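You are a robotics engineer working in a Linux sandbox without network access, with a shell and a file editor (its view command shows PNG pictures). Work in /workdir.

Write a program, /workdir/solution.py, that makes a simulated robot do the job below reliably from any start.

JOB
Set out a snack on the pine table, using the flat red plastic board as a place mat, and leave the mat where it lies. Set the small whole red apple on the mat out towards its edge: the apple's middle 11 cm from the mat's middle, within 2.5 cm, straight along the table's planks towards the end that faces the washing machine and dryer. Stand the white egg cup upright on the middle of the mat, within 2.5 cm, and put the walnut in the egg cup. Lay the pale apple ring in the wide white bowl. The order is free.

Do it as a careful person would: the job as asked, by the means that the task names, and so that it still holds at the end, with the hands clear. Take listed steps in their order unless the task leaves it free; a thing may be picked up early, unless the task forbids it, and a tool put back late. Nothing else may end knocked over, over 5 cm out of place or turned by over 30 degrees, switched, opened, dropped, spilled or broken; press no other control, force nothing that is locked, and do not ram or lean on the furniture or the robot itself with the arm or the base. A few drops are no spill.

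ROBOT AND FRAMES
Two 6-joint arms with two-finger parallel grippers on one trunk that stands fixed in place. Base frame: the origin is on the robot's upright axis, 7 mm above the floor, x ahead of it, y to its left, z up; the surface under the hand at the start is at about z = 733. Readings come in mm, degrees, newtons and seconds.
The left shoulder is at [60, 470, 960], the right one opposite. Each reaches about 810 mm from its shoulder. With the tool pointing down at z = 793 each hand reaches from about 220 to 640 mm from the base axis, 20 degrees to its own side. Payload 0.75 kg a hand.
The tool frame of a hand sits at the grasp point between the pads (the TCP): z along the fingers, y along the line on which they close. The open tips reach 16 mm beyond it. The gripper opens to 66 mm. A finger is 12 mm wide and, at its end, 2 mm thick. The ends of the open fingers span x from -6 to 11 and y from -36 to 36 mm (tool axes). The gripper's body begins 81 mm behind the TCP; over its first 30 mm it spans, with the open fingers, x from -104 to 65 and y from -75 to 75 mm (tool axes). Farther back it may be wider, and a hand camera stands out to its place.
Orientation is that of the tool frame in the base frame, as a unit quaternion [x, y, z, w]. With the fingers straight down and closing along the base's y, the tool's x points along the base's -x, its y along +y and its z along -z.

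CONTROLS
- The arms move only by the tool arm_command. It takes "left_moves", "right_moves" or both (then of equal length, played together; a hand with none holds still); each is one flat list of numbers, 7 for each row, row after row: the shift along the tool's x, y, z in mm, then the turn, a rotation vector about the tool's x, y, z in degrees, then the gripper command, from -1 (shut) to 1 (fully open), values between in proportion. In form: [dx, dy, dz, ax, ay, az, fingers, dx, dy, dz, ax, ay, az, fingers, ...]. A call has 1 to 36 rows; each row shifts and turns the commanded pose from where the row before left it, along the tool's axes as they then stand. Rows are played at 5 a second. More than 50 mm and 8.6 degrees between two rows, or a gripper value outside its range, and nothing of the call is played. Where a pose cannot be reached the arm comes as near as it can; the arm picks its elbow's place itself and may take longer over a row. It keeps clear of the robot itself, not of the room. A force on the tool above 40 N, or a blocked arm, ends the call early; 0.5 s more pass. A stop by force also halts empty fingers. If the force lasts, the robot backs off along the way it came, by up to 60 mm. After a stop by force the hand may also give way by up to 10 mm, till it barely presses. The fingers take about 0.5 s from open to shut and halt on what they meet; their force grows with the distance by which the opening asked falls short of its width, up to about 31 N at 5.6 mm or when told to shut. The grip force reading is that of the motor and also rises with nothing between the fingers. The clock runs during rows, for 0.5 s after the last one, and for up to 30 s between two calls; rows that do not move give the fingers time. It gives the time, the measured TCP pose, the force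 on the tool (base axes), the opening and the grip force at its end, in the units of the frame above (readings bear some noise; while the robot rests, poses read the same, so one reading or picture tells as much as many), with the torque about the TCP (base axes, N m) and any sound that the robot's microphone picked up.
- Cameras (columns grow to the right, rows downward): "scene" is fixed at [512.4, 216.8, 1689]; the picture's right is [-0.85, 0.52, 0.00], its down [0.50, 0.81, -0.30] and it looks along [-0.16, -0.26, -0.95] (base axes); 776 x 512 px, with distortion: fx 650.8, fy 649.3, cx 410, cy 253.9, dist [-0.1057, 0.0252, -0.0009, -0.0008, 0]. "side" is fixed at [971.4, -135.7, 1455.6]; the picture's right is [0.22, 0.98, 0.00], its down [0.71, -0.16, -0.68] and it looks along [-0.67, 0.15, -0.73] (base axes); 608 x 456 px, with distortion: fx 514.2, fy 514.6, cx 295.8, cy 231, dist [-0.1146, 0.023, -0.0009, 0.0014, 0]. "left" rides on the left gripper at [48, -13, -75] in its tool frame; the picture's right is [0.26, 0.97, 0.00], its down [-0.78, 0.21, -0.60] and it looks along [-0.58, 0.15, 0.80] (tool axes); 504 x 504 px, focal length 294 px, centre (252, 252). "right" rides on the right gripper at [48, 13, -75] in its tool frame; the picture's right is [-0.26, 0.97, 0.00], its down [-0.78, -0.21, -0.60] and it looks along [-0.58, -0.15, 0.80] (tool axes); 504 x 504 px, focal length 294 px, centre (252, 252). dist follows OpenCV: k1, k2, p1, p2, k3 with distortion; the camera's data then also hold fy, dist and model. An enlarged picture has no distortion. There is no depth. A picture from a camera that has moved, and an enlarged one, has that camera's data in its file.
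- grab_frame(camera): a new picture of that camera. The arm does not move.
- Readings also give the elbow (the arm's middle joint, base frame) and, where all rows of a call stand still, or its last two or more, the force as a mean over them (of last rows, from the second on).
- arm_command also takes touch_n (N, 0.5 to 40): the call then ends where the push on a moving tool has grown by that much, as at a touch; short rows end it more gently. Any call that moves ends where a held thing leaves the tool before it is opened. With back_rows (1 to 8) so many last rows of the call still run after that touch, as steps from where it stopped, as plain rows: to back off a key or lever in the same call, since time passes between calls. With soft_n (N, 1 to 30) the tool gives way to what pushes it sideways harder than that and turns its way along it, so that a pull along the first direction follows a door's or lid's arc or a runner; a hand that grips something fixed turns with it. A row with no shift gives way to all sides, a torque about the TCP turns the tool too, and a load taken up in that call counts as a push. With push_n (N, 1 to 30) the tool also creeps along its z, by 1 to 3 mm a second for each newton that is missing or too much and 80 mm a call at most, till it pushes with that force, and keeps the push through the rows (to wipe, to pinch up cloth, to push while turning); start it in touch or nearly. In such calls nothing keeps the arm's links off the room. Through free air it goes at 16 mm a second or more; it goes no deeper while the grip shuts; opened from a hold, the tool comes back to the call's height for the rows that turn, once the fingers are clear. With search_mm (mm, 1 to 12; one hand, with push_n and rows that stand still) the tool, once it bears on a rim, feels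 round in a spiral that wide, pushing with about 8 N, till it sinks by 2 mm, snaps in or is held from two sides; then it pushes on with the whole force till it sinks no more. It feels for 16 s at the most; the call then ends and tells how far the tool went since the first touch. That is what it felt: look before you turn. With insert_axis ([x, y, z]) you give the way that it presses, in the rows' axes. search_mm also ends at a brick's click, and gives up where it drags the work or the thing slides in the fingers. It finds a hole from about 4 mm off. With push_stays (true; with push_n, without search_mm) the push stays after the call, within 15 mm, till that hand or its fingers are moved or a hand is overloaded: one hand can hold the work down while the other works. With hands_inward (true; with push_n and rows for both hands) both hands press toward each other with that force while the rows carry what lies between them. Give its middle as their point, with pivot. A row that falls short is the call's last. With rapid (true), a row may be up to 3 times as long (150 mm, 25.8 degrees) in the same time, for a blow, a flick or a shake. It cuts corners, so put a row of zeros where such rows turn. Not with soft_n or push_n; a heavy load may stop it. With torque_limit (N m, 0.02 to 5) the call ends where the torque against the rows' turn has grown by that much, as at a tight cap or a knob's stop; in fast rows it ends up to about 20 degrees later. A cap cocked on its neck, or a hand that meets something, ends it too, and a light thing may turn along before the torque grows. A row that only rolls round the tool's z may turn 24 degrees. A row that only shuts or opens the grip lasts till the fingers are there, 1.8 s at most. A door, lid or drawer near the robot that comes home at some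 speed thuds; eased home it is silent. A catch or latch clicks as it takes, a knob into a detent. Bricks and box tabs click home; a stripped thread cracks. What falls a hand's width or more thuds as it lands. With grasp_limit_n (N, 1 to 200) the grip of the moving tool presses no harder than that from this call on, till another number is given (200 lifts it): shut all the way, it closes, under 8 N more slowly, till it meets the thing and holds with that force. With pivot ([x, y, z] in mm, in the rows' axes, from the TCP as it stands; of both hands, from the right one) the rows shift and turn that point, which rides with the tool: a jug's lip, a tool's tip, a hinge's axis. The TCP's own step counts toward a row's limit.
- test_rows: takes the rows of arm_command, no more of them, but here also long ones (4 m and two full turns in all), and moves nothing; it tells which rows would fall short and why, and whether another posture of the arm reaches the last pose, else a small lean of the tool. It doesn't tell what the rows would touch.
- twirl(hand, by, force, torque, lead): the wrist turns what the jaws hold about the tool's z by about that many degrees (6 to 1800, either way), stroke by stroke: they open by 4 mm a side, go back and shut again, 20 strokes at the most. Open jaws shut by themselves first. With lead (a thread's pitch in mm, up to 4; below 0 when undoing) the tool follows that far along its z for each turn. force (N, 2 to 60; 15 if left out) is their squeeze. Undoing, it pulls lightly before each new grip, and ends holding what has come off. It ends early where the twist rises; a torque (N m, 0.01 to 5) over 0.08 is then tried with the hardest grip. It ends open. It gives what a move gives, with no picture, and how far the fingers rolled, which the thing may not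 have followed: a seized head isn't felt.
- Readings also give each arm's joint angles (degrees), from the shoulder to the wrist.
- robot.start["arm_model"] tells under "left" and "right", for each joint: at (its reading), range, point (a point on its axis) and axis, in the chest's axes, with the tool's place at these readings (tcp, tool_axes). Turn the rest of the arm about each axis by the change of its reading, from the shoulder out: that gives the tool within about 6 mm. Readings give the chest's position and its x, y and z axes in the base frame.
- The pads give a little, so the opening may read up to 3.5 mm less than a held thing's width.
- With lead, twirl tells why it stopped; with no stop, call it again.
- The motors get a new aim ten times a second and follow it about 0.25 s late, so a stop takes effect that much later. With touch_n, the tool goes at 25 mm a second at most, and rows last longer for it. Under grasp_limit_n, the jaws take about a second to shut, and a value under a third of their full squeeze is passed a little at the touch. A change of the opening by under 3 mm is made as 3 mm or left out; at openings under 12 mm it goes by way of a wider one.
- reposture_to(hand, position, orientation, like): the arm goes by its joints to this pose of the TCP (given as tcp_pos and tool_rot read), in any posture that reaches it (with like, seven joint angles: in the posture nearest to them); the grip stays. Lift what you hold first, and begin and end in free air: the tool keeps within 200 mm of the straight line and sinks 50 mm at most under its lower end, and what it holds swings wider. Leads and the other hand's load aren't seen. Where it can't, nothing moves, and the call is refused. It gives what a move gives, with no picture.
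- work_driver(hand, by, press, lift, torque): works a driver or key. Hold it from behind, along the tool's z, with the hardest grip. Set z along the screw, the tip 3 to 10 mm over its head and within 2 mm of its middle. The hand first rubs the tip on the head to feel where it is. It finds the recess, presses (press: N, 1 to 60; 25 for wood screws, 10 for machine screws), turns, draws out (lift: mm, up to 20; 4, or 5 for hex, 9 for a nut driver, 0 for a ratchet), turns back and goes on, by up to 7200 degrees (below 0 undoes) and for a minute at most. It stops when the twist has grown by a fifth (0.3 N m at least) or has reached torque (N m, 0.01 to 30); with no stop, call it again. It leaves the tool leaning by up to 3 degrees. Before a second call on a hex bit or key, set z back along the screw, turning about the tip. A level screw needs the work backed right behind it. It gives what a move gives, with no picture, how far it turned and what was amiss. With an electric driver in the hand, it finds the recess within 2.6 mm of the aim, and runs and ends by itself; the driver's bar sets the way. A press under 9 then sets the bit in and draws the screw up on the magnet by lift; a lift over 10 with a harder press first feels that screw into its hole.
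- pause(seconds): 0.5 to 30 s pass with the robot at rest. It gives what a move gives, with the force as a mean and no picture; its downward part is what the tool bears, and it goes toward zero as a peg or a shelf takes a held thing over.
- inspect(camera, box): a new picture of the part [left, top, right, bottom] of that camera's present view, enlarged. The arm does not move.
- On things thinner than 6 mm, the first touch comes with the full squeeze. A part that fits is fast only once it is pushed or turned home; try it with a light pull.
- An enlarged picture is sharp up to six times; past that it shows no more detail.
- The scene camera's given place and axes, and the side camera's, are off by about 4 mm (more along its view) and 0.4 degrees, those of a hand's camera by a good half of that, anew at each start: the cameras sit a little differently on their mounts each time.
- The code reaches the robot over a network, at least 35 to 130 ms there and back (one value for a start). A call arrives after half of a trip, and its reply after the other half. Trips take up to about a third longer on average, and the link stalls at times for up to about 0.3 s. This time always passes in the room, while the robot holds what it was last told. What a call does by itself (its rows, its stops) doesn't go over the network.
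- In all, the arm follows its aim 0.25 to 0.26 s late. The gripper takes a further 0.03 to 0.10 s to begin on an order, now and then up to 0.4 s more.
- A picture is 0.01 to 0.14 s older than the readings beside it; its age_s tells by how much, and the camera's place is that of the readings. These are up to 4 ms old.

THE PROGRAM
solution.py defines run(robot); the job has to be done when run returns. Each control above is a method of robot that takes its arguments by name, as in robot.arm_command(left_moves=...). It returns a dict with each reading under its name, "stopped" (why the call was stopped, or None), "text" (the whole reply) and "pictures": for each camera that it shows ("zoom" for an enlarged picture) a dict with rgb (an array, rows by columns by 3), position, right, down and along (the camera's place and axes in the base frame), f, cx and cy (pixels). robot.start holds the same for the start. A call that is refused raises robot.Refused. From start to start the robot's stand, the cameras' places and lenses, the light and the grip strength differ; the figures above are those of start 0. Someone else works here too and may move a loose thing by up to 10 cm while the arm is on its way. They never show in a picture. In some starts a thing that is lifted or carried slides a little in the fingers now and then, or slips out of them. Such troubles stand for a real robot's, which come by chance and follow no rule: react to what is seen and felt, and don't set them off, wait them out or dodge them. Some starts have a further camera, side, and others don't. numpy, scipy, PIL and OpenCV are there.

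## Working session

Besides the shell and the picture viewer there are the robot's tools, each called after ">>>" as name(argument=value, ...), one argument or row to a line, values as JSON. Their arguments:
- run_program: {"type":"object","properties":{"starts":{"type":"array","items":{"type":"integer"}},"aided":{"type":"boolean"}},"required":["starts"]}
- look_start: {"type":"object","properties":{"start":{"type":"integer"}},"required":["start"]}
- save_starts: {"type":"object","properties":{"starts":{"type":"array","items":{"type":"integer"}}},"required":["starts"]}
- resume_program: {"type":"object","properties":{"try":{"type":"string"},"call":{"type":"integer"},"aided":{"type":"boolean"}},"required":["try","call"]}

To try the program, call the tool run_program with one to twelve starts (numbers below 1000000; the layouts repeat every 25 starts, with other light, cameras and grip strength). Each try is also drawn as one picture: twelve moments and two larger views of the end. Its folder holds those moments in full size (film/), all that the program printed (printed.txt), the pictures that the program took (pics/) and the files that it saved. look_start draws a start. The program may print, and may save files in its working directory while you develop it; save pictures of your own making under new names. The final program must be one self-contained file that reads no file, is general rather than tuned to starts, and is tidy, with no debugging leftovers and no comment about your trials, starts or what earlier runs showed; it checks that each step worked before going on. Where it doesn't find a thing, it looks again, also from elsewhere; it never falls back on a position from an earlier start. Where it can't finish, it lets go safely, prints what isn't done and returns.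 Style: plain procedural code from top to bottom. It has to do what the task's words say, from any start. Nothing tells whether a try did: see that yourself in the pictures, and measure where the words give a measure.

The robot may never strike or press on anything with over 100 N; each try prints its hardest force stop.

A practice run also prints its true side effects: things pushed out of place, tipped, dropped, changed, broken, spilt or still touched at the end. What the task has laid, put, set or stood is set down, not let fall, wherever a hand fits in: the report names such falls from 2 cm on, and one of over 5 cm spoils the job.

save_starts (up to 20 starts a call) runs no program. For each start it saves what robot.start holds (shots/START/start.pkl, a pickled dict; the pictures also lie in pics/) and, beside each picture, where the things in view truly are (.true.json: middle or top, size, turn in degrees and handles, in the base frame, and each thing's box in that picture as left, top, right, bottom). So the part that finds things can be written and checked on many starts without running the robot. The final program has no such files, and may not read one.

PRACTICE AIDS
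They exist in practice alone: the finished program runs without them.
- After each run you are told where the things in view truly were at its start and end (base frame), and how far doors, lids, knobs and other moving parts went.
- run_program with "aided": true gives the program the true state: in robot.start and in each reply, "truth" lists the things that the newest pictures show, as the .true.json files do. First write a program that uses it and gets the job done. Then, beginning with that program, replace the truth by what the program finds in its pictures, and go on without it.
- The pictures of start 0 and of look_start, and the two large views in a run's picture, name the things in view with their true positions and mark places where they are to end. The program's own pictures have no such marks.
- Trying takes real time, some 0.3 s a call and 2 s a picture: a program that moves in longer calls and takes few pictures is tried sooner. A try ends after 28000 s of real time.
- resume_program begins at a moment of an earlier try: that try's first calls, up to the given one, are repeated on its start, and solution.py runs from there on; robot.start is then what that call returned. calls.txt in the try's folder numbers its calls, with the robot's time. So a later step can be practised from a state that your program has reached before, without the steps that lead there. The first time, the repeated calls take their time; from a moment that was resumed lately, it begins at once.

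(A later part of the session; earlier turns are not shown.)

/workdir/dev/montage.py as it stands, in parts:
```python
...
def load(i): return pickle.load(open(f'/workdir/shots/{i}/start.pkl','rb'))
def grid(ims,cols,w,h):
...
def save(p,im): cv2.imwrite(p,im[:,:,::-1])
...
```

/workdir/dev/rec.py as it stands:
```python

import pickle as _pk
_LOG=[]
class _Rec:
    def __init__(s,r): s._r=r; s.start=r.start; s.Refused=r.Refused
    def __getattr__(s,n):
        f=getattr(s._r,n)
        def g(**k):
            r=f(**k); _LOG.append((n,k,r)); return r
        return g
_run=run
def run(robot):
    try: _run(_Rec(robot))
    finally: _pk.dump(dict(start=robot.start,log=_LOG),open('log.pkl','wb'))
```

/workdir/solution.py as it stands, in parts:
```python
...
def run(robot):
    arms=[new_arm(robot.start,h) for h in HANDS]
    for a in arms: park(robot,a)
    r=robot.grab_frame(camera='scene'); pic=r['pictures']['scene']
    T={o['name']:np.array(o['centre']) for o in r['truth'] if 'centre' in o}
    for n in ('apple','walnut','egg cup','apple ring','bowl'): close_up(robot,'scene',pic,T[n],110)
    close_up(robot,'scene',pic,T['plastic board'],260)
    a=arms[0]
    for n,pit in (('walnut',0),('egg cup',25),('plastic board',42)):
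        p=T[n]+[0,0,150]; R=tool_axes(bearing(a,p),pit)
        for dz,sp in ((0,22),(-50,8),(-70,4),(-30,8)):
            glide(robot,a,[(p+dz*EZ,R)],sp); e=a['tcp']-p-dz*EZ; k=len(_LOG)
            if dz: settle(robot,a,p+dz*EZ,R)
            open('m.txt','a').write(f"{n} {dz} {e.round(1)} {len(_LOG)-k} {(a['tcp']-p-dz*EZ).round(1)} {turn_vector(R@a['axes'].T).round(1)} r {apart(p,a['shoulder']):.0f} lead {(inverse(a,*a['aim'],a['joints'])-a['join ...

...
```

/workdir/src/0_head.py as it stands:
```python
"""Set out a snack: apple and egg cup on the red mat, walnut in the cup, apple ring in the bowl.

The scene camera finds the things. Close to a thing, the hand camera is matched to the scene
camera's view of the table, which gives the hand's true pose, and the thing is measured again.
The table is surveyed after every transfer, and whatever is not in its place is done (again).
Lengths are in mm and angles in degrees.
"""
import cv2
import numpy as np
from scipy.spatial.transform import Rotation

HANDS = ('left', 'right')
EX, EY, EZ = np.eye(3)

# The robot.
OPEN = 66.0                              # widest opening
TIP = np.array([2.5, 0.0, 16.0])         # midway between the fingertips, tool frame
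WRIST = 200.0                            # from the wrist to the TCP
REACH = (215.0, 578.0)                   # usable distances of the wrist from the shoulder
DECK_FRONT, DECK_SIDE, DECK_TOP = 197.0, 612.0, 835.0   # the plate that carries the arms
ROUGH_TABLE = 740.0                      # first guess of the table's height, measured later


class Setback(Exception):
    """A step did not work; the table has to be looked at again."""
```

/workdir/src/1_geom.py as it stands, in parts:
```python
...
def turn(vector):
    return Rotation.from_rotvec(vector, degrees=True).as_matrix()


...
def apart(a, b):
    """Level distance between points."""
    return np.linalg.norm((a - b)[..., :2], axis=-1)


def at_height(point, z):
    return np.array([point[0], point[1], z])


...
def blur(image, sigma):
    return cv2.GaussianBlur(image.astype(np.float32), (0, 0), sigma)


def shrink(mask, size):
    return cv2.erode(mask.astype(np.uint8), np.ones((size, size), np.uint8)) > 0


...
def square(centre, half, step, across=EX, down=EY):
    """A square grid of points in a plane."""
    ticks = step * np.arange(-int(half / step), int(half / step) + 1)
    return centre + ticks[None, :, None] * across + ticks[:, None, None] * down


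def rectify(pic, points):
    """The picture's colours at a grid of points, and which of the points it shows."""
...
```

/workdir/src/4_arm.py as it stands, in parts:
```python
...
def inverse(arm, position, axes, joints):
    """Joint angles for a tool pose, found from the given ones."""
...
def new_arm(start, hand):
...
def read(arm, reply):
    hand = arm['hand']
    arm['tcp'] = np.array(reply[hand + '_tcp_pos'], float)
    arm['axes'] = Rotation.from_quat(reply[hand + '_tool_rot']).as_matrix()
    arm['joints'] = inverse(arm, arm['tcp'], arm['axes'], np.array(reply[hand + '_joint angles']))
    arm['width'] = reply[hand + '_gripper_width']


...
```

>>> run_program(
  starts=[1,3,5,6,7,8,10,11,12,13,14,29],
  aided=true,
)

```text
start 1: the program crashed; ended at 11 s after 7 calls; force stops 0; side effects: none; picture: runs/005_start1/film.png
truly, at the start (base frame, mm): apple middle [385.0, -215.0, 773.0], turned -91.0 degrees; plastic board middle [408.0, -5.0, 754.0], turned -91.0 degrees; egg cup middle [441.0, 225.0, 779.0], turned -91.0 degrees; walnut middle [301.0, 226.0, 765.0], turned -91.0 degrees; egg cup top [441.0, 225.0, 780.0], turned -91.0 degrees; apple ring middle [265.0, -223.0, 751.0], turned -91.0 degrees; white bowl top [535.0, -246.0, 755.0], turned -91.0 degrees; bowl middle [535.0, -246.0, 772.0], turned -91.0 degrees
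truly, at the end (base frame, mm): apple middle [385.0, -215.0, 773.0], turned -91.0 degrees; plastic board middle [408.0, -5.0, 754.0], turned -91.0 degrees; egg cup middle [441.0, 225.0, 779.0], turned -91.0 degrees; walnut middle [301.0, 226.0, 765.0], turned -91.0 degrees; egg cup top [441.0, 225.0, 780.0], turned -91.0 degrees; apple ring middle [265.0, -223.0, 751.0], turned -91.0 degrees; white bowl top [535.0, -246.0, 755.0], turned -91.0 degrees
Traceback (most recent call last):
  File "solution.py", line 302, in run
    try: _run(_Rec(robot))
         ~~~~^^^^^^^^^^^^^
  File "solution.py", line 281, in run
    for n in ('apple','walnut','egg cup','apple ring','bowl'): close_up(robot,'scene',pic,T[n],110)
                                                                                          ~^^^
KeyError: 'bowl'

start 3: the program crashed; ended at 11 s after 7 calls; force stops 0; side effects: none; picture: runs/005_start3/film.png
truly, at the start (base frame, mm): apple middle [402.0, -205.0, 765.0], turned -83.0 degrees; plastic board middle [397.0, 6.0, 747.0], turned -83.0 degrees; egg cup middle [400.0, 238.0, 772.0], turned -83.0 degrees; walnut middle [261.0, 222.0, 758.0], turned -83.0 degrees; egg cup top [400.0, 238.0, 772.0], turned -83.0 degrees; apple ring middle [284.0, -229.0, 744.0], turned -83.0 degrees; white bowl top [555.0, -217.0, 748.0], turned -83.0 degrees; bowl middle [555.0, -217.0, 765.0], turned -83.0 degrees
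truly, at the end (base frame, mm): apple middle [402.0, -205.0, 765.0], turned -83.0 degrees; plastic board middle [397.0, 6.0, 747.0], turned -83.0 degrees; egg cup middle [400.0, 238.0, 772.0], turned -83.0 degrees; walnut middle [261.0, 222.0, 758.0], turned -83.0 degrees; egg cup top [400.0, 238.0, 772.0], turned -83.0 degrees; apple ring middle [284.0, -229.0, 744.0], turned -83.0 degrees; white bowl top [555.0, -217.0, 748.0], turned -83.0 degrees
Traceback (most recent call last):
  File "solution.py", line 302, in run
    try: _run(_Rec(robot))
         ~~~~^^^^^^^^^^^^^
  File "solution.py", line 281, in run
    for n in ('apple','walnut','egg cup','apple ring','bowl'): close_up(robot,'scene',pic,T[n],110)
                                                                                          ~^^^
KeyError: 'bowl'

start 5: the program crashed; ended at 11 s after 7 calls; force stops 0; side effects: none; picture: runs/005_start5/film.png
truly, at the start (base frame, mm): apple middle [463.0, 340.0, 765.0], turned -94.0 degrees; plastic board middle [498.0, 548.0, 747.0], turned -94.0 degrees; egg cup middle [544.0, 775.0, 772.0], turned -94.0 degrees; walnut middle [405.0, 785.0, 757.0], turned -94.0 degrees; egg cup top [544.0, 775.0, 772.0], turned -94.0 degrees; apple ring middle [342.0, 339.0, 744.0], turned -94.0 degrees; white bowl top [610.0, 299.0, 748.0], turned -94.0 degrees; bowl middle [610.0, 299.0, 764.0], turned -94.0 degrees
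truly, at the end (base frame, mm): apple middle [463.0, 340.0, 765.0], turned -94.0 degrees; plastic board middle [498.0, 548.0, 747.0], turned -94.0 degrees; egg cup middle [544.0, 775.0, 772.0], turned -94.0 degrees; walnut middle [405.0, 785.0, 757.0], turned -94.0 degrees; egg cup top [544.0, 775.0, 772.0], turned -94.0 degrees; apple ring middle [342.0, 339.0, 744.0], turned -94.0 degrees; white bowl top [610.0, 299.0, 748.0], turned -94.0 degrees
Traceback (most recent call last):
  File "solution.py", line 302, in run
    try: _run(_Rec(robot))
         ~~~~^^^^^^^^^^^^^
  File "solution.py", line 281, in run
    for n in ('apple','walnut','egg cup','apple ring','bowl'): close_up(robot,'scene',pic,T[n],110)
                                                                                          ~^^^
KeyError: 'bowl'

start 6: the program crashed; ended at 11 s after 7 calls; force stops 0; side effects: none; picture: runs/005_start6/film.png
truly, at the start (base frame, mm): apple middle [378.0, -227.0, 768.0], turned -88.0 degrees; plastic board middle [390.0, -16.0, 752.0], turned -88.0 degrees; egg cup middle [411.0, 215.0, 777.0], turned -88.0 degrees; walnut middle [271.0, 210.0, 763.0], turned -88.0 degrees; egg cup top [411.0, 215.0, 778.0], turned -88.0 degrees; apple ring middle [258.0, -241.0, 749.0], turned -88.0 degrees; white bowl top [529.0, -251.0, 753.0], turned -88.0 degrees; bowl middle [529.0, -251.0, 770.0], turned -88.0 degrees
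truly, at the end (base frame, mm): apple middle [378.0, -227.0, 768.0], turned -88.0 degrees; plastic board middle [390.0, -16.0, 752.0], turned -88.0 degrees; egg cup middle [411.0, 215.0, 777.0], turned -88.0 degrees; walnut middle [271.0, 210.0, 763.0], turned -88.0 degrees; egg cup top [411.0, 215.0, 778.0], turned -88.0 degrees; apple ring middle [258.0, -241.0, 749.0], turned -88.0 degrees; white bowl top [529.0, -251.0, 753.0], turned -88.0 degrees
Traceback (most recent call last):
  File "solution.py", line 302, in run
    try: _run(_Rec(robot))
         ~~~~^^^^^^^^^^^^^
  File "solution.py", line 281, in run
    for n in ('apple','walnut','egg cup','apple ring','bowl'): close_up(robot,'scene',pic,T[n],110)
                                                                                          ~^^^
KeyError: 'bowl'

start 7: the program crashed; ended at 11 s after 7 calls; force stops 0; side effects: none; picture: runs/005_start7/film.png
truly, at the start (base frame, mm): apple middle [390.0, -247.0, 760.0], turned -88.0 degrees; plastic board middle [402.0, -37.0, 742.0], turned -88.0 degrees; egg cup middle [423.0, 194.0, 767.0], turned -88.0 degrees; walnut middle [283.0, 189.0, 753.0], turned -88.0 degrees; egg cup top [423.0, 194.0, 767.0], turned -88.0 degrees; apple ring middle [271.0, -262.0, 739.0], turned -88.0 degrees; white bowl top [541.0, -272.0, 743.0], turned -88.0 degrees; bowl middle [541.0, -272.0, 759.0], turned -88.0 degrees
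truly, at the end (base frame, mm): apple middle [390.0, -247.0, 760.0], turned -88.0 degrees; plastic board middle [402.0, -37.0, 742.0], turned -88.0 degrees; egg cup middle [423.0, 194.0, 767.0], turned -88.0 degrees; walnut middle [283.0, 189.0, 753.0], turned -88.0 degrees; egg cup top [423.0, 194.0, 767.0], turned -88.0 degrees; apple ring middle [271.0, -262.0, 739.0], turned -88.0 degrees; white bowl top [541.0, -272.0, 743.0], turned -88.0 degrees
Traceback (most recent call last):
  File "solution.py", line 302, in run
    try: _run(_Rec(robot))
         ~~~~^^^^^^^^^^^^^
  File "solution.py", line 281, in run
    for n in ('apple','walnut','egg cup','apple ring','bowl'): close_up(robot,'scene',pic,T[n],110)
                                                                                          ~^^^
KeyError: 'bowl'

start 8: the program crashed; ended at 11 s after 7 calls; force stops 0; side effects: none; picture: runs/005_start8/film.png
truly, at the start (base frame, mm): apple middle [418.0, -214.0, 758.0], turned -84.0 degrees; plastic board middle [417.0, -3.0, 743.0], turned -84.0 degrees; egg cup middle [423.0, 229.0, 768.0], turned -84.0 degrees; walnut middle [284.0, 215.0, 753.0], turned -84.0 degrees; egg cup top [423.0, 229.0, 768.0], turned -84.0 degrees; apple ring middle [299.0, -236.0, 740.0], turned -84.0 degrees; white bowl top [570.0, -229.0, 744.0], turned -84.0 degrees; bowl middle [570.0, -229.0, 760.0], turned -84.0 degrees
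truly, at the end (base frame, mm): apple middle [418.0, -214.0, 758.0], turned -84.0 degrees; plastic board middle [417.0, -3.0, 743.0], turned -84.0 degrees; egg cup middle [423.0, 229.0, 768.0], turned -84.0 degrees; walnut middle [284.0, 215.0, 753.0], turned -84.0 degrees; egg cup top [423.0, 229.0, 768.0], turned -84.0 degrees; apple ring middle [299.0, -236.0, 740.0], turned -84.0 degrees; white bowl top [570.0, -229.0, 744.0], turned -84.0 degrees
Traceback (most recent call last):
  File "solution.py", line 302, in run
    try: _run(_Rec(robot))
         ~~~~^^^^^^^^^^^^^
  File "solution.py", line 281, in run
    for n in ('apple','walnut','egg cup','apple ring','bowl'): close_up(robot,'scene',pic,T[n],110)
                                                                                          ~^^^
KeyError: 'bowl'

start 10: the program crashed; ended at 11 s after 7 calls; force stops 0; side effects: none; picture: runs/005_start10/film.png
truly, at the start (base frame, mm): apple middle [387.0, 391.0, 768.0], turned -94.0 degrees; plastic board middle [423.0, 599.0, 749.0], turned -94.0 degrees; egg cup middle [471.0, 826.0, 774.0], turned -94.0 degrees; walnut middle [331.0, 837.0, 759.0], turned -94.0 degrees; egg cup top [471.0, 826.0, 774.0], turned -94.0 degrees; apple ring middle [266.0, 390.0, 746.0], turned -94.0 degrees; white bowl top [534.0, 350.0, 750.0], turned -94.0 degrees; bowl middle [534.0, 350.0, 766.0], turned -94.0 degrees
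truly, at the end (base frame, mm): apple middle [387.0, 391.0, 768.0], turned -94.0 degrees; plastic board middle [423.0, 599.0, 749.0], turned -94.0 degrees; egg cup middle [471.0, 826.0, 774.0], turned -94.0 degrees; walnut middle [331.0, 837.0, 759.0], turned -94.0 degrees; egg cup top [471.0, 826.0, 774.0], turned -94.0 degrees; apple ring middle [266.0, 390.0, 746.0], turned -94.0 degrees; white bowl top [534.0, 350.0, 750.0], turned -94.0 degrees
Traceback (most recent call last):
  File "solution.py", line 302, in run
    try: _run(_Rec(robot))
         ~~~~^^^^^^^^^^^^^
  File "solution.py", line 281, in run
    for n in ('apple','walnut','egg cup','apple ring','bowl'): close_up(robot,'scene',pic,T[n],110)
                                                                                          ~^^^
KeyError: 'bowl'

start 11: the program crashed; ended at 10 s after 7 calls; force stops 0; side effects: none; picture: runs/005_start11/film.png
truly, at the start (base frame, mm): apple middle [399.0, -196.0, 763.0], turned -89.0 degrees; plastic board middle [417.0, 14.0, 745.0], turned -89.0 degrees; egg cup middle [445.0, 245.0, 770.0], turned -89.0 degrees; walnut middle [305.0, 243.0, 755.0], turned -89.0 degrees; egg cup top [445.0, 245.0, 770.0], turned -89.0 degrees; apple ring middle [279.0, -207.0, 742.0], turned -89.0 degrees; white bowl top [549.0, -224.0, 746.0], turned -89.0 degrees; bowl middle [549.0, -224.0, 762.0], turned -89.0 degrees
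truly, at the end (base frame, mm): apple middle [399.0, -196.0, 763.0], turned -89.0 degrees; plastic board middle [417.0, 14.0, 745.0], turned -89.0 degrees; egg cup middle [445.0, 245.0, 770.0], turned -89.0 degrees; walnut middle [305.0, 243.0, 755.0], turned -89.0 degrees; egg cup top [445.0, 245.0, 770.0], turned -89.0 degrees; apple ring middle [279.0, -207.0, 742.0], turned -89.0 degrees; white bowl top [549.0, -224.0, 746.0], turned -89.0 degrees
Traceback (most recent call last):
  File "solution.py", line 302, in run
    try: _run(_Rec(robot))
         ~~~~^^^^^^^^^^^^^
  File "solution.py", line 281, in run
    for n in ('apple','walnut','egg cup','apple ring','bowl'): close_up(robot,'scene',pic,T[n],110)
                                                                                          ~^^^
KeyError: 'bowl'

start 12: the program crashed; ended at 11 s after 7 calls; force stops 0; side effects: none; picture: runs/005_start12/film.png
truly, at the start (base frame, mm): apple middle [496.0, 372.0, 761.0], turned -96.0 degrees; plastic board middle [537.0, 579.0, 745.0], turned -96.0 degrees; egg cup middle [591.0, 804.0, 770.0], turned -96.0 degrees; walnut middle [451.0, 819.0, 756.0], turned -96.0 degrees; egg cup top [591.0, 804.0, 770.0], turned -96.0 degrees; apple ring middle [376.0, 374.0, 742.0], turned -96.0 degrees; white bowl top [642.0, 327.0, 746.0], turned -96.0 degrees; bowl middle [642.0, 327.0, 763.0], turned -96.0 degrees
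truly, at the end (base frame, mm): apple middle [496.0, 372.0, 761.0], turned -96.0 degrees; plastic board middle [537.0, 579.0, 745.0], turned -96.0 degrees; egg cup middle [591.0, 804.0, 770.0], turned -96.0 degrees; walnut middle [451.0, 819.0, 756.0], turned -96.0 degrees; egg cup top [591.0, 804.0, 770.0], turned -96.0 degrees; apple ring middle [376.0, 374.0, 742.0], turned -96.0 degrees; white bowl top [642.0, 327.0, 746.0], turned -96.0 degrees
Traceback (most recent call last):
  File "solution.py", line 302, in run
    try: _run(_Rec(robot))
         ~~~~^^^^^^^^^^^^^
  File "solution.py", line 281, in run
    for n in ('apple','walnut','egg cup','apple ring','bowl'): close_up(robot,'scene',pic,T[n],110)
                                                                                          ~^^^
KeyError: 'bowl'

start 13: the program crashed; ended at 11 s after 7 calls; force stops 0; side effects: none; picture: runs/005_start13/film.png
truly, at the start (base frame, mm): apple middle [516.0, 410.0, 770.0], turned -84.0 degrees; plastic board middle [512.0, 621.0, 753.0], turned -84.0 degrees; egg cup middle [516.0, 853.0, 778.0], turned -84.0 degrees; walnut middle [377.0, 837.0, 763.0], turned -84.0 degrees; egg cup top [516.0, 853.0, 778.0], turned -84.0 degrees; apple ring middle [398.0, 386.0, 750.0], turned -84.0 degrees; white bowl top [668.0, 397.0, 754.0], turned -84.0 degrees; bowl middle [668.0, 397.0, 770.0], turned -84.0 degrees
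truly, at the end (base frame, mm): apple middle [516.0, 410.0, 770.0], turned -84.0 degrees; plastic board middle [512.0, 621.0, 753.0], turned -84.0 degrees; egg cup middle [516.0, 853.0, 778.0], turned -84.0 degrees; walnut middle [377.0, 837.0, 763.0], turned -84.0 degrees; egg cup top [516.0, 853.0, 778.0], turned -84.0 degrees; apple ring middle [398.0, 386.0, 750.0], turned -84.0 degrees; white bowl top [668.0, 397.0, 754.0], turned -84.0 degrees
Traceback (most recent call last):
  File "solution.py", line 302, in run
    try: _run(_Rec(robot))
         ~~~~^^^^^^^^^^^^^
  File "solution.py", line 281, in run
    for n in ('apple','walnut','egg cup','apple ring','bowl'): close_up(robot,'scene',pic,T[n],110)
                                                                                          ~^^^
KeyError: 'bowl'

start 14: the program crashed; ended at 11 s after 7 calls; force stops 0; side effects: none; picture: runs/005_start14/film.png
truly, at the start (base frame, mm): apple middle [376.0, -348.0, 768.0], turned -88.0 degrees; plastic board middle [387.0, -137.0, 751.0], turned -88.0 degrees; egg cup middle [407.0, 94.0, 776.0], turned -88.0 degrees; walnut middle [268.0, 88.0, 761.0], turned -88.0 degrees; egg cup top [407.0, 94.0, 776.0], turned -88.0 degrees; apple ring middle [256.0, -362.0, 748.0], turned -88.0 degrees; white bowl top [527.0, -371.0, 752.0], turned -88.0 degrees; bowl middle [527.0, -371.0, 768.0], turned -88.0 degrees
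truly, at the end (base frame, mm): apple middle [376.0, -348.0, 768.0], turned -88.0 degrees; plastic board middle [387.0, -137.0, 751.0], turned -88.0 degrees; egg cup middle [407.0, 94.0, 776.0], turned -88.0 degrees; walnut middle [268.0, 88.0, 761.0], turned -88.0 degrees; egg cup top [407.0, 94.0, 776.0], turned -88.0 degrees; apple ring middle [256.0, -362.0, 748.0], turned -88.0 degrees; white bowl top [527.0, -371.0, 752.0], turned -88.0 degrees
Traceback (most recent call last):
  File "solution.py", line 302, in run
    try: _run(_Rec(robot))
         ~~~~^^^^^^^^^^^^^
  File "solution.py", line 281, in run
    for n in ('apple','walnut','egg cup','apple ring','bowl'): close_up(robot,'scene',pic,T[n],110)
                                                                                          ~^^^
KeyError: 'bowl'

start 29: the program crashed; ended at 11 s after 7 calls; force stops 0; side effects: none; picture: runs/005_start29/film.png
truly, at the start (base frame, mm): apple middle [479.0, 435.0, 755.0], turned -92.0 degrees; plastic board middle [507.0, 644.0, 740.0], turned -92.0 degrees; egg cup middle [546.0, 872.0, 765.0], turned -92.0 degrees; walnut middle [406.0, 878.0, 750.0], turned -92.0 degrees; egg cup top [546.0, 872.0, 765.0], turned -92.0 degrees; apple ring middle [358.0, 430.0, 737.0], turned -92.0 degrees; white bowl top [627.0, 399.0, 741.0], turned -92.0 degrees; bowl middle [627.0, 399.0, 757.0], turned -92.0 degrees
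truly, at the end (base frame, mm): apple middle [479.0, 435.0, 755.0], turned -92.0 degrees; plastic board middle [507.0, 644.0, 740.0], turned -92.0 degrees; egg cup middle [546.0, 872.0, 765.0], turned -92.0 degrees; walnut middle [406.0, 878.0, 750.0], turned -92.0 degrees; egg cup top [546.0, 872.0, 765.0], turned -92.0 degrees; apple ring middle [358.0, 430.0, 737.0], turned -92.0 degrees; white bowl top [627.0, 399.0, 741.0], turned -92.0 degrees
Traceback (most recent call last):
  File "solution.py", line 302, in run
    try: _run(_Rec(robot))
         ~~~~^^^^^^^^^^^^^
  File "solution.py", line 281, in run
    for n in ('apple','walnut','egg cup','apple ring','bowl'): close_up(robot,'scene',pic,T[n],110)
                                                                                          ~^^^
KeyError: 'bowl'
```

```bash
cd /workdir; sed -i "s/for o in r\['truth'\] if 'centre' in o/for o in robot.start['truth'] if 'centre' in o/" solution.py
```

```text
(no output)
```

>>> run_program(
  starts=[25,34,39],
  aided=true,
)

```text
start 25: the program ran to its end; ended at 93 s after 59 calls; force stops 0; side effects: none; picture: runs/006_start25/film.png
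truly, at the start (base frame, mm): apple middle [410.0, -207.0, 755.0], turned -87.0 degrees; plastic board middle [418.0, 4.0, 739.0], turned -87.0 degrees; egg cup middle [436.0, 235.0, 764.0], turned -87.0 degrees; walnut middle [296.0, 228.0, 749.0], turned -87.0 degrees; egg cup top [436.0, 235.0, 764.0], turned -87.0 degrees; apple ring middle [290.0, -223.0, 736.0], turned -87.0 degrees; white bowl top [561.0, -229.0, 740.0], turned -87.0 degrees; bowl middle [561.0, -229.0, 756.0], turned -87.0 degrees
truly, at the end (base frame, mm): apple middle [410.0, -207.0, 755.0], turned -87.0 degrees; plastic board middle [418.0, 4.0, 739.0], turned -87.0 degrees; egg cup middle [436.0, 235.0, 764.0], turned -87.0 degrees; walnut middle [296.0, 228.0, 749.0], turned -87.0 degrees; egg cup top [436.0, 235.0, 764.0], turned -87.0 degrees; apple ring middle [290.0, -223.0, 736.0], turned -87.0 degrees; white bowl top [561.0, -229.0, 740.0], turned -87.0 degrees; bowl middle [561.0, -229.0, 756.0], turned -87.0 degrees

start 34: the program ran to its end; ended at 90 s after 52 calls; force stops 0; side effects: none; picture: runs/006_start34/film.png
truly, at the start (base frame, mm): apple middle [446.0, 343.0, 761.0], turned -95.0 degrees; plastic board middle [484.0, 551.0, 742.0], turned -95.0 degrees; egg cup middle [534.0, 777.0, 767.0], turned -95.0 degrees; walnut middle [395.0, 789.0, 753.0], turned -95.0 degrees; egg cup top [534.0, 777.0, 768.0], turned -95.0 degrees; apple ring middle [326.0, 344.0, 739.0], turned -95.0 degrees; white bowl top [593.0, 300.0, 743.0], turned -95.0 degrees; bowl middle [593.0, 300.0, 760.0], turned -95.0 degrees
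truly, at the end (base frame, mm): apple middle [446.0, 343.0, 761.0], turned -95.0 degrees; plastic board middle [484.0, 551.0, 742.0], turned -95.0 degrees; egg cup middle [534.0, 777.0, 767.0], turned -95.0 degrees; walnut middle [395.0, 789.0, 753.0], turned -95.0 degrees; egg cup top [534.0, 777.0, 768.0], turned -95.0 degrees; apple ring middle [326.0, 344.0, 739.0], turned -95.0 degrees; white bowl top [593.0, 300.0, 743.0], turned -95.0 degrees; bowl middle [593.0, 300.0, 760.0], turned -95.0 degrees

start 39: the program ran to its end; ended at 94 s after 59 calls; force stops 0; side effects: none; picture: runs/006_start39/film.png
truly, at the start (base frame, mm): apple middle [375.0, -348.0, 768.0], turned -88.0 degrees; plastic board middle [387.0, -137.0, 751.0], turned -88.0 degrees; egg cup middle [407.0, 94.0, 776.0], turned -88.0 degrees; walnut middle [268.0, 88.0, 761.0], turned -88.0 degrees; egg cup top [407.0, 94.0, 776.0], turned -88.0 degrees; apple ring middle [256.0, -363.0, 748.0], turned -88.0 degrees; white bowl top [527.0, -372.0, 752.0], turned -88.0 degrees; bowl middle [527.0, -372.0, 768.0], turned -88.0 degrees
truly, at the end (base frame, mm): apple middle [375.0, -348.0, 768.0], turned -88.0 degrees; plastic board middle [387.0, -137.0, 751.0], turned -88.0 degrees; egg cup middle [407.0, 94.0, 776.0], turned -88.0 degrees; walnut middle [268.0, 88.0, 761.0], turned -88.0 degrees; egg cup top [407.0, 94.0, 776.0], turned -88.0 degrees; apple ring middle [256.0, -363.0, 748.0], turned -88.0 degrees; white bowl top [527.0, -372.0, 752.0], turned -88.0 degrees; bowl middle [527.0, -372.0, 768.0], turned -88.0 degrees
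```

```bash
cd /workdir; cat runs/006_*/m.txt | tr -s ' '
```

```text
walnut 0 [-0.7 -0.2 2. ] 0 [-0.7 -0.2 2. ] [ 0.5 0.2 -0.2] r 338 lead [-0.12 1.08 -0.49 -0.18]
walnut -50 [-1.2 2. -1.4] 4 [-0.5 -0.1 0. ] [ 0. 0.1 -0.1] r 338 lead [-0.23 0.6 0.47 -0.14]
walnut -70 [-0.9 0.1 0.7] 7 [ 1.3 -1. 0.8] [ 0.3 0.2 -0. ] r 338 lead [ 0.18 -1.17 -0.14 0.33]
walnut -30 [ 1.6 -0.7 -1.7] 2 [ 0.4 0. -0.1] [ 0.2 0.2 -0.1] r 338 lead [ 0.44 0.52 0.56 -0.08]
egg cup 0 [-0.8 -0.1 0.9] 0 [-0.8 -0.1 0.9] [0.4 0.1 0.1] r 443 lead [-0.04 0.72 -0.59 -0. ]
egg cup -50 [-0.6 0.3 -1.7] 4 [0.7 0.3 0.5] [0.2 0.3 0.7] r 443 lead [ 0.15 -1.32 -0.11 -0.11]
egg cup -70 [-1.1 -0.4 1.1] 2 [ 0.5 0.2 -0.4] [0.2 0.6 0.6] r 443 lead [-0.13 -1.43 -0.3 0.19]
egg cup -30 [ 0. 1. -0.7] 3 [-0.2 -0.2 -0.2] [0.4 0.5 0. ] r 443 lead [-0.17 -1.23 -0.23 -0.36]
plastic board 0 [0.8 1. 1.9] 0 [0.8 1. 1.9] [ 0. 0. -0.2] r 588 lead [ 0.22 0.55 -0.27 -0.53]
plastic board -50 [-2.9 -1.4 -1.2] 6 [ 0. 0.3 -0.3] [-0.3 -0.5 0. ] r 588 lead [ 0.2 -1.83 0.64 -0.48]
plastic board -70 [-1.6 -0.7 2.3] 4 [ 0.4 -0.4 0.7] [0.1 0.2 0.2] r 588 lead [ 0.22 0.48 -0.06 -0.09]
plastic board -30 [-0.3 0. -2.9] 6 [ 0.1 -0.7 -0.1] [ 0.4 0.4 -0. ] r 588 lead [ 0.18 -1.77 -0.38 0.55]
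walnut 0 [ 2.6 -3.7 -5.5] 0 [ 2.6 -3.7 -5.5] [ 1.3 0.8 -0.2] r 463 lead [-0.04 -0.01 -0.6 0.38]
walnut -50 [-0.7 -3. -3.4] 7 [0.9 0.6 1. ] [ 0.2 -0.2 0.1] r 463 lead [ 0.15 -1.76 -0.22 -0.22]
walnut -70 [-1.2 -1.7 -3.9] 1 [-0.2 0.2 -0.9] [ 0.4 -0.3 0.2] r 463 lead [-0.07 -1.53 -0.22 -0.14]
walnut -30 [-1.6 -0.9 -7.5] 1 [ 0.3 0.5 -0.1] [ 0.6 -0.6 0. ] r 463 lead [ 0.19 -2.41 -0.27 -0.05]
egg cup 0 [-0.2 -2.1 -3.8] 0 [-0.2 -2.1 -3.8] [ 1. -0. -0.2] r 565 lead [ 0.24 -0.02 -0.4 -0.48]
egg cup -50 [-0.1 -2.7 -3.2] 3 [0.6 0.2 0.7] [0.6 0.1 0.3] r 565 lead [-0.02 -1.78 -0.45 -0.04]
egg cup -70 [-1.7 -0.5 -2.7] 5 [0.1 0.6 0.2] [ 0.3 -0.1 0.2] r 565 lead [ 0.19 -1.96 -0.22 -0.67]
egg cup -30 [-1.7 -0.6 -5.2] 7 [-0.9 0. -2. ] [ 0.3 -0.2 0.3] r 565 lead [-0.03 -0.03 0.81 -0.73]
plastic board 0 [-1.4 -2. 0. ] 0 [-1.4 -2. 0. ] [ 0.6 0.1 -0. ] r 432 lead [ 0.07 -1.26 0.31 -0.36]
plastic board -50 [-1.5 -1.7 -0.3] 2 [-0.2 0. 0.2] [ 0.7 -0.4 -0.2] r 432 lead [-0.21 0.49 -0.39 -0.13]
plastic board -70 [-1.5 -1. -0.7] 5 [-0.1 -0.6 0.1] [ 1.7 0.4 -0.7] r 432 lead [-0.11 0.59 -0.31 -0.35]
plastic board -30 [-0.3 -0.5 -0.2] 0 [-0.3 -0.5 -0.2] [ 0.5 0.2 -0.2] r 432 lead [ 0.23 -1.32 -0.46 0.16]
walnut 0 [-1.1 1. 3.4] 0 [-1.1 1. 3.4] [0.5 0.5 0.2] r 435 lead [-0.27 1.4 -0.98 0.42]
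walnut -50 [-1.1 2.5 -3.4] 3 [ 0. 0.2 -0.2] [1.2 0.4 0.1] r 435 lead [ 0.34 -0.83 -0.55 0.01]
walnut -70 [ 0.8 -2.5 5.2] 3 [-0.3 -0.3 -0.7] [0.7 0.3 0. ] r 435 lead [-0.16 0.88 -0.52 0.26]
walnut -30 [ 0.9 -0.5 1.6] 3 [0.1 0.4 0.2] [0.4 0.6 0.2] r 435 lead [ 0.06 0.5 -0.49 0.24]
egg cup 0 [-0.3 2. 2.1] 0 [-0.3 2. 2.1] [0.6 0.1 0. ] r 512 lead [ 0.18 0.94 -0.97 0.2 ]
egg cup -50 [-0.5 2.2 -1.4] 3 [-0.8 -0.3 -0.3] [0.2 0. 0.3] r 512 lead [-0.07 0.91 -0.46 0.15]
egg cup -70 [-1.7 2. -1.1] 7 [-1.2 -1.4 0.9] [ 1.9 0.1 -0.7] r 512 lead [ 0.29 0.68 -0.36 0.27]
egg cup -30 [-0.6 0.9 3.3] 4 [-0.5 0.9 -0.3] [1. 0.8 0.1] r 512 lead [ 0.31 0.52 -0.49 0.12]
plastic board 0 [-0.2 -0.1 5.9] 0 [-0.2 -0.1 5.9] [0.5 0.2 0.1] r 690 lead [ 0.25 0.91 -0.62 0.14]
plastic board -50 [-0.6 0.4 -1.8] 6 [-0.6 -0.2 -0.2] [ 0.9 0.5 -0.1] r 690 lead [ 0.17 0.35 -0.36 0.12]
plastic board -70 [-0.1 -1.4 5.8] 7 [-1.1 0. -1. ] [1. 0.5 0.1] r 690 lead [-0.18 0.19 -0.66 0.49]
plastic board -30 [1.2 0.6 2.1] 2 [ 0.3 -0.5 -0.1] [ 1. 0.3 -0.2] r 690 lead [ 0.2 0.17 -0.44 0.23]
```

```bash
cd /workdir; cat src/0_head.py src/1_geom.py src/4_arm.py > dev/lib.py; python3 - <<'E'
import sys,pickle; sys.path.insert(0,'dev')
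from lib import *
np.set_printoptions(precision=2,suppress=True,linewidth=200,floatmode='fixed',sign=' ')
D=pickle.load(open('runs/006_start39/log.pkl','rb'))
a=new_arm(D['start'],'left'); qc0=a['joints']; q0=a['joints']; out=[]
for n,k,r in D['log']:
    if n=='arm_command' and 'left_moves' in k:
        p,R=a['aim']; rows=np.array(k['left_moves']).reshape(-1,7)
        for w in rows: p=p+R@w[:3]; R=R@turn(w[3:6])
        a['aim']=(p,R); read(a,r); qc=inverse(a,p,R,a['joints'])
        i=[0,1,3,4,5,6]
        out.append(f"{len(rows):2d} dcmd {(qc-qc0)[i]} moved {(a['joints']-q0)[i]} lead {(qc-a['joints'])[i]}")
        qc0=qc;q0=a['joints']
print('\n'.join(out[19:27]+out[39:47]))
E
```

```text
 8 dcmd [ 0.01  2.08  1.92 -0.44 -3.25  0.54] moved [-0.18  1.84  1.56  0.45 -3.22 -0.23] lead [ 0.12  1.15 -0.10 -1.49  0.12  1.35]
 4 dcmd [ 0.05  0.06 -0.29 -0.22 -1.03 -0.00] moved [ 0.08  0.33 -0.22 -0.54 -0.22  0.22] lead [ 0.09  0.88 -0.17 -1.18 -0.69  1.13]
 4 dcmd [ 0.07 -2.49 -0.45  0.00  1.00  0.07] moved [ 0.01 -0.52 -0.18 -0.39  0.26  0.36] lead [ 0.15 -1.10 -0.43 -0.79  0.05  0.84]
 4 dcmd [ 0.10  1.59  1.43  0.87 -1.06  0.07] moved [ 0.01 -0.00  0.59  0.73 -0.71  0.35] lead [ 0.24  0.49  0.41 -0.64 -0.31  0.56]
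 4 dcmd [-0.00 -0.00  0.55 -0.41 -0.93 -0.83] moved [-0.04 -0.02  0.65  0.42 -1.00 -1.31] lead [ 0.28  0.51  0.31 -1.48 -0.23  1.05]
 4 dcmd [-0.45  0.05 -0.92 -0.22  0.28 -0.00] moved [-0.19 -0.02 -0.20 -0.15  0.05 -0.23] lead [ 0.03  0.58 -0.41 -1.54 -0.01  1.27]
 4 dcmd [ 0.25 -0.00  0.00 -0.07 -0.49  0.14] moved [-0.07  0.00 -0.15 -0.14 -0.18 -0.12] lead [ 0.34  0.58 -0.26 -1.47 -0.32  1.53]
 4 dcmd [ 0.22  0.09 -0.11  1.51  0.72  0.22] moved [ 0.27 -0.01 -0.01  0.96  0.12  0.95] lead [ 0.29  0.68 -0.36 -0.93  0.27  0.80]
 4 dcmd [ 0.04 -0.00 -0.61 -0.10 -0.00 -0.00] moved [ 0.17  0.01 -0.10 -0.65 -0.24  0.68] lead [ 0.17  0.35 -0.36  0.29  0.12 -0.20]
 8 dcmd [-0.37  2.23 -0.91  0.21 -0.75 -0.33] moved [-0.03  1.76 -0.85  0.32 -0.44 -0.69] lead [-0.17  0.81 -0.43  0.17 -0.19  0.16]
 4 dcmd [-0.07  0.24  1.67  0.06 -0.81  0.09] moved [-0.15  0.06  1.35  0.91 -1.01 -0.32] lead [-0.09  1.00 -0.10 -0.69  0.00  0.57]
 4 dcmd [-0.00  0.04 -0.35 -0.26 -0.91 -0.69] moved [ 0.04  0.34 -0.20 -0.15 -0.49 -0.64] lead [-0.12  0.70 -0.26 -0.80 -0.42  0.51]
 4 dcmd [-0.05 -2.78 -0.49 -0.00  0.95  0.15] moved [-0.11 -0.39 -0.49 -0.91  0.71  0.61] lead [-0.07 -1.68 -0.26  0.11 -0.19  0.05]
 4 dcmd [ 0.34  1.92  1.16  0.27 -0.52  0.26] moved [ 0.03  0.05  0.52  0.50 -0.38  0.00] lead [ 0.24  0.18  0.38 -0.11 -0.33  0.31]
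 4 dcmd [ 0.08 -0.00  0.37  0.01 -0.56  0.08] moved [ 0.07 -0.05  0.62  0.11 -0.46 -0.12] lead [ 0.25  0.23  0.13 -0.22 -0.43  0.51]
 4 dcmd [ 0.00 -0.00 -0.75 -0.00 -0.36  0.09] moved [ 0.14  0.06 -0.26 -0.55 -0.78  0.91] lead [ 0.11  0.16 -0.35  0.33 -0.01 -0.31]
```

```bash
cd /workdir; cat > src/2_mat.py <<'E'
# ---------------------------------------------------------------- the mat and the planks

def tones(rgb):
    """Brightness, redness and paleness, as logarithms, which the light shifts but hardly scales."""
    red, green, blue = np.moveaxis(np.log(rgb + 15), -1, 0)
    return np.stack([(red + green) / 2, red - green, blue - (red + green) / 2], -1)


def mat_coordinates(mat, points):
    return (points - mat['centre'])[..., :2] @ mat['axes'].T


def beyond_mat(mat, points):
    """How far points lie outside the mat's edge; negative on the mat."""
    return (np.abs(mat_coordinates(mat, points)) - mat['half']).max(-1)


def rough_mat(pic, top):
    """The red patch that is most like a rectangle of the mat's size."""
    step = 4.0
    points = square(np.array([400, 0, top]), 1100, step)
    rgb, shown = rectify(pic, points)
    redness = blur(tones(rgb)[..., 1], 1)
    best, least = None, 0.45
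    for level in np.arange(0.2, 1.3, 0.04):
        mask = ((redness > level) & shown).astype(np.uint8)
        mask = cv2.morphologyEx(mask, cv2.MORPH_OPEN,
                                cv2.getStructuringElement(cv2.MORPH_ELLIPSE, (15, 15)))
        for outline in cv2.findContours(mask, cv2.RETR_EXTERNAL, cv2.CHAIN_APPROX_SIMPLE)[0]:
            middle, sides, angle = cv2.minAreaRect(outline)
            if min(sides) * step < 150:
                continue
            misfit = (np.abs(np.log(np.sort(sides) * step / MAT_SIDES)).sum()
                      + 1 - cv2.contourArea(outline) / np.prod(sides))
            if misfit < least:
                least = misfit
                best = dict(centre=points[0, 0] + step * np.r_[middle, 0],
                            axes=turn(angle * EZ)[:2, :2].T, half=np.array(sides) * step / 2)
    return best


def find_mat(pic, table):
    """The mat's top face: its centre, the directions of its sides and their half lengths."""
    mat = rough_mat(pic, table + MAT_THICKNESS)
    if mat is None:
        return None
    across = np.arange(-30, 30.1, 0.5)
    for _ in range(2):
        sides, slopes = np.zeros((2, 2)), []
        for k, (i, sign) in enumerate([(0, -1), (0, 1), (1, -1), (1, 1)]):
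            out = np.r_[sign * mat['axes'][i], 0]
            along = np.linspace(-0.9, 0.9, 41) * mat['half'][1 - i]
            points = (mat['centre'] + (mat['half'][i] + across)[None, :, None] * out
                      + along[:, None, None] * np.cross(EZ, out))
            redness = cv2.GaussianBlur(tones(rectify(pic, points)[0])[..., 1], (13, 1), 2.5)
            edge = across[np.gradient(redness, axis=1).argmin(1)]
            slopes += list((edge[20:] - edge[:-20]) / (along[20] - along[0]))
            sides[i, k % 2] = sign * (mat['half'][i] + np.median(edge))
        mat = dict(centre=mat['centre'] + np.r_[sides.mean(1) @ mat['axes'], 0],
                   axes=mat['axes'] @ turn(np.degrees(np.median(slopes)) * EZ)[:2, :2],
                   half=(sides[:, 1] - sides[:, 0]) / 2)
    return mat


def plank_direction(pic, mat, table):
    """Along the grain, towards the table's far end, beyond which the washer and dryer stand."""
    points = square(at_height(mat['centre'], table), 340, 2.0)
    rgb, shown = rectify(pic, points)
    tone = blur(tones(rgb), 1.2)
    wood = shrink(shown & (tone[..., 2] < -0.25) & (beyond_mat(mat, points) > 15), 9)
    wood &= apart(points, mat['centre']) < 340
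    slope_y, slope_x = np.gradient(tone[..., 0])
    slopes = (slope_x + 1j * slope_y)[wood]
    angle = np.angle(-(slopes ** 2 / (np.abs(slopes) ** 2 + 0.005 ** 2)).sum()) / 2
    return np.array([np.cos(angle), np.sin(angle), 0])


E
python3 - <<'E'
s=open('/workdir/src/0_head.py').read()
s=s.replace('''

class Setback''','''
# Rough sizes of the things; the widths are measured.
MAT_SIDES, MAT_THICKNESS = np.array([260.0, 330.0]), 12.0
RADIUS = dict(bowl=74.0, cup=25.0, ring=31.0, apple=24.0, walnut=17.8)
HEIGHT = dict(bowl=46.0, cup=62.0, ring=6.0, apple=46.0, walnut=33.0)
HOLE_SHARE = 0.29                        # the ring's hole against its width
BALLS = ('apple', 'walnut')              # their outline is round from every side


class Setback''')
open('/workdir/src/0_head.py','w').write(s)
E
cat > dev/data.py <<'E'
import sys,os,pickle,glob; sys.path.insert(0,'/workdir/dev')
os.system('cat /workdir/src/*.py > /workdir/dev/lib.py')
from lib import *
from montage import grid,save
np.set_printoptions(precision=2,suppress=True,linewidth=200)
NM={'apple':'apple','walnut':'walnut','egg cup':'cup','apple ring':'ring','bowl':'bowl','plastic board':'mat'}
def tr(l): return {NM[o['name']]:o for o in l if 'centre' in o and o['name'] in NM}
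def surveys(pat='runs/00[56]_*'):
    for d in sorted(glob.glob('/workdir/'+pat)):
        D=pickle.load(open(d+'/log.pkl','rb'))
        pic=[r['pictures']['scene'] for n,k,r in D['log'] if n=='grab_frame'][0]
        Z=[r['pictures']['zoom'] for n,k,r in D['log'] if n=='inspect']
        yield d.split('start')[1],D['start'],pic,dict(zip(('apple','walnut','cup','ring','bowl','mat'),Z)),tr(D['start']['truth'])
E
python3 - <<'E'
import sys; sys.path.insert(0,'/workdir/dev')
from data import *
import time
ims=[];im2=[]
for n,s,pic,Z,T in surveys():
    z=T['mat']['foot_top_z'][0]; t=time.time()
    m=find_mat(pic,z); d=plank_direction(pic,m,z); t=time.time()-t
    m2=find_mat(s['pictures']['scene'],z); m3=find_mat(s['pictures']['side'],z) if 'side' in s['pictures'] else None
    print(n,(m['centre']-T['mat']['centre'])[:2],m['half']*2,round(np.degrees(np.arctan2(d[1],d[0]))-90-T['mat']['yaw'],1),m2 and (m2['centre']-m['centre'])[:2],m3 and (m3['centre']-T['mat']['centre'])[:2],round(t,2))
    for k in('apple','walnut'):
        ims.append((n,rectify(Z[k],square(np.array(T[k]['centre']),55,.6))[0].astype(np.uint8)))
save('/workdir/dev/v.png',grid(ims,10,184,184))
E
```

```text
1 [ 0.5 12. ] [330. 255.] -4.9 [-0.   0.5] [1.75 3.75] 0.18
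10 [-10.62  -0.3 ] [329.57 260.12] -4.6 None [-7.95  2.29] 0.16
11 [-3.75  7.75] [330.5 259.5] -4.4 [0. 0.] [6.79 1.28] 0.15
12 [4.82 0.17] [330.06 260.52] -2.9 [-0. -0.] [-1.24  2.52] 0.16
13 [5.09 4.22] [258.35 328.1 ] -2.8 [ 0.03 -0.34] [-1.37  5.23] 0.15
14 [-1.38  9.87] [258.35 329.35] -3.2 [-1.77 45.85] [7.55 0.98] 0.15
29 [-2.97  6.36] [327.43 258.02] -3.5 [0.14 0.03] [-3.3   5.48] 0.15
3 [  6.03 -10.39] [259.6  328.49] -2.6 [0.15 0.13] [ 2.7  -8.94] 0.15
5 [-2.05 -8.15] [329.57 259.93] -3.6 [ 0.1  -0.26] [-5.17  0.71] 0.17
6 [-1.67 -7.09] [258.69 329.44] -3.4 None [0.46 3.2 ] 0.16
7 [-3.67  0.7 ] [260.27 331.36] -3.7 [0.06 0.69] [12.52 -3.48] 0.17
8 [-0.18 -7.22] [258.71 329.15] -2.9 [-0.15 -0.01] [-0.83 -0.68] 0.18
25 [-3.73  8.52] [255.43 330.59] -2.7 [-0.51  0.08] [6.75 0.83] 0.17
34 [12.35 -0.37] [331.25 260.47] -3.3 None [2.34 4.71] 0.14
39 [-8.91  1.62] [257.66 331.16] -2.9 [-0.25  0.05] [2.35 4.44] 0.16
```

View /workdir/dev/v.png

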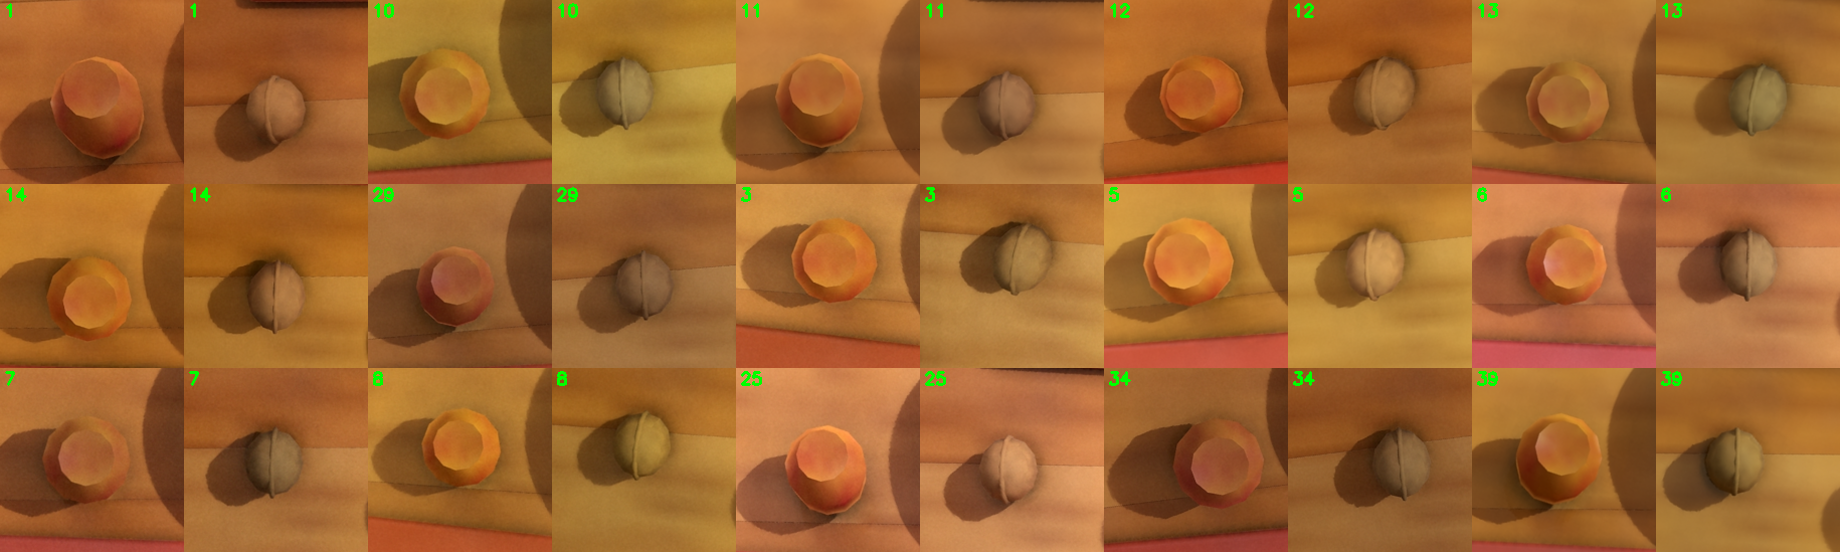

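```bash
cd /workdir; python3 - <<'E'
import sys; sys.path.insert(0,'/workdir/dev')
from data import *
ims=[]
for n,s,pic,Z,T in surveys():
    if n not in('25','10'): continue
    a=turn((T['mat']['yaw']+90)*EZ); c=np.array(T['mat']['centre'])-6*EZ
    im=rectify(pic,square(c+a[:,0]*150,480,1.3,a[:,0],a[:,1]))[0].astype(np.uint8)
    for y in range(0,740,74): cv2.line(im,(620,y),(740,y),(0,0,255))
    ims.append((n,im))
save('/workdir/dev/v.png',grid(ims,2,740,740))
E
```

```text
(no output)
```

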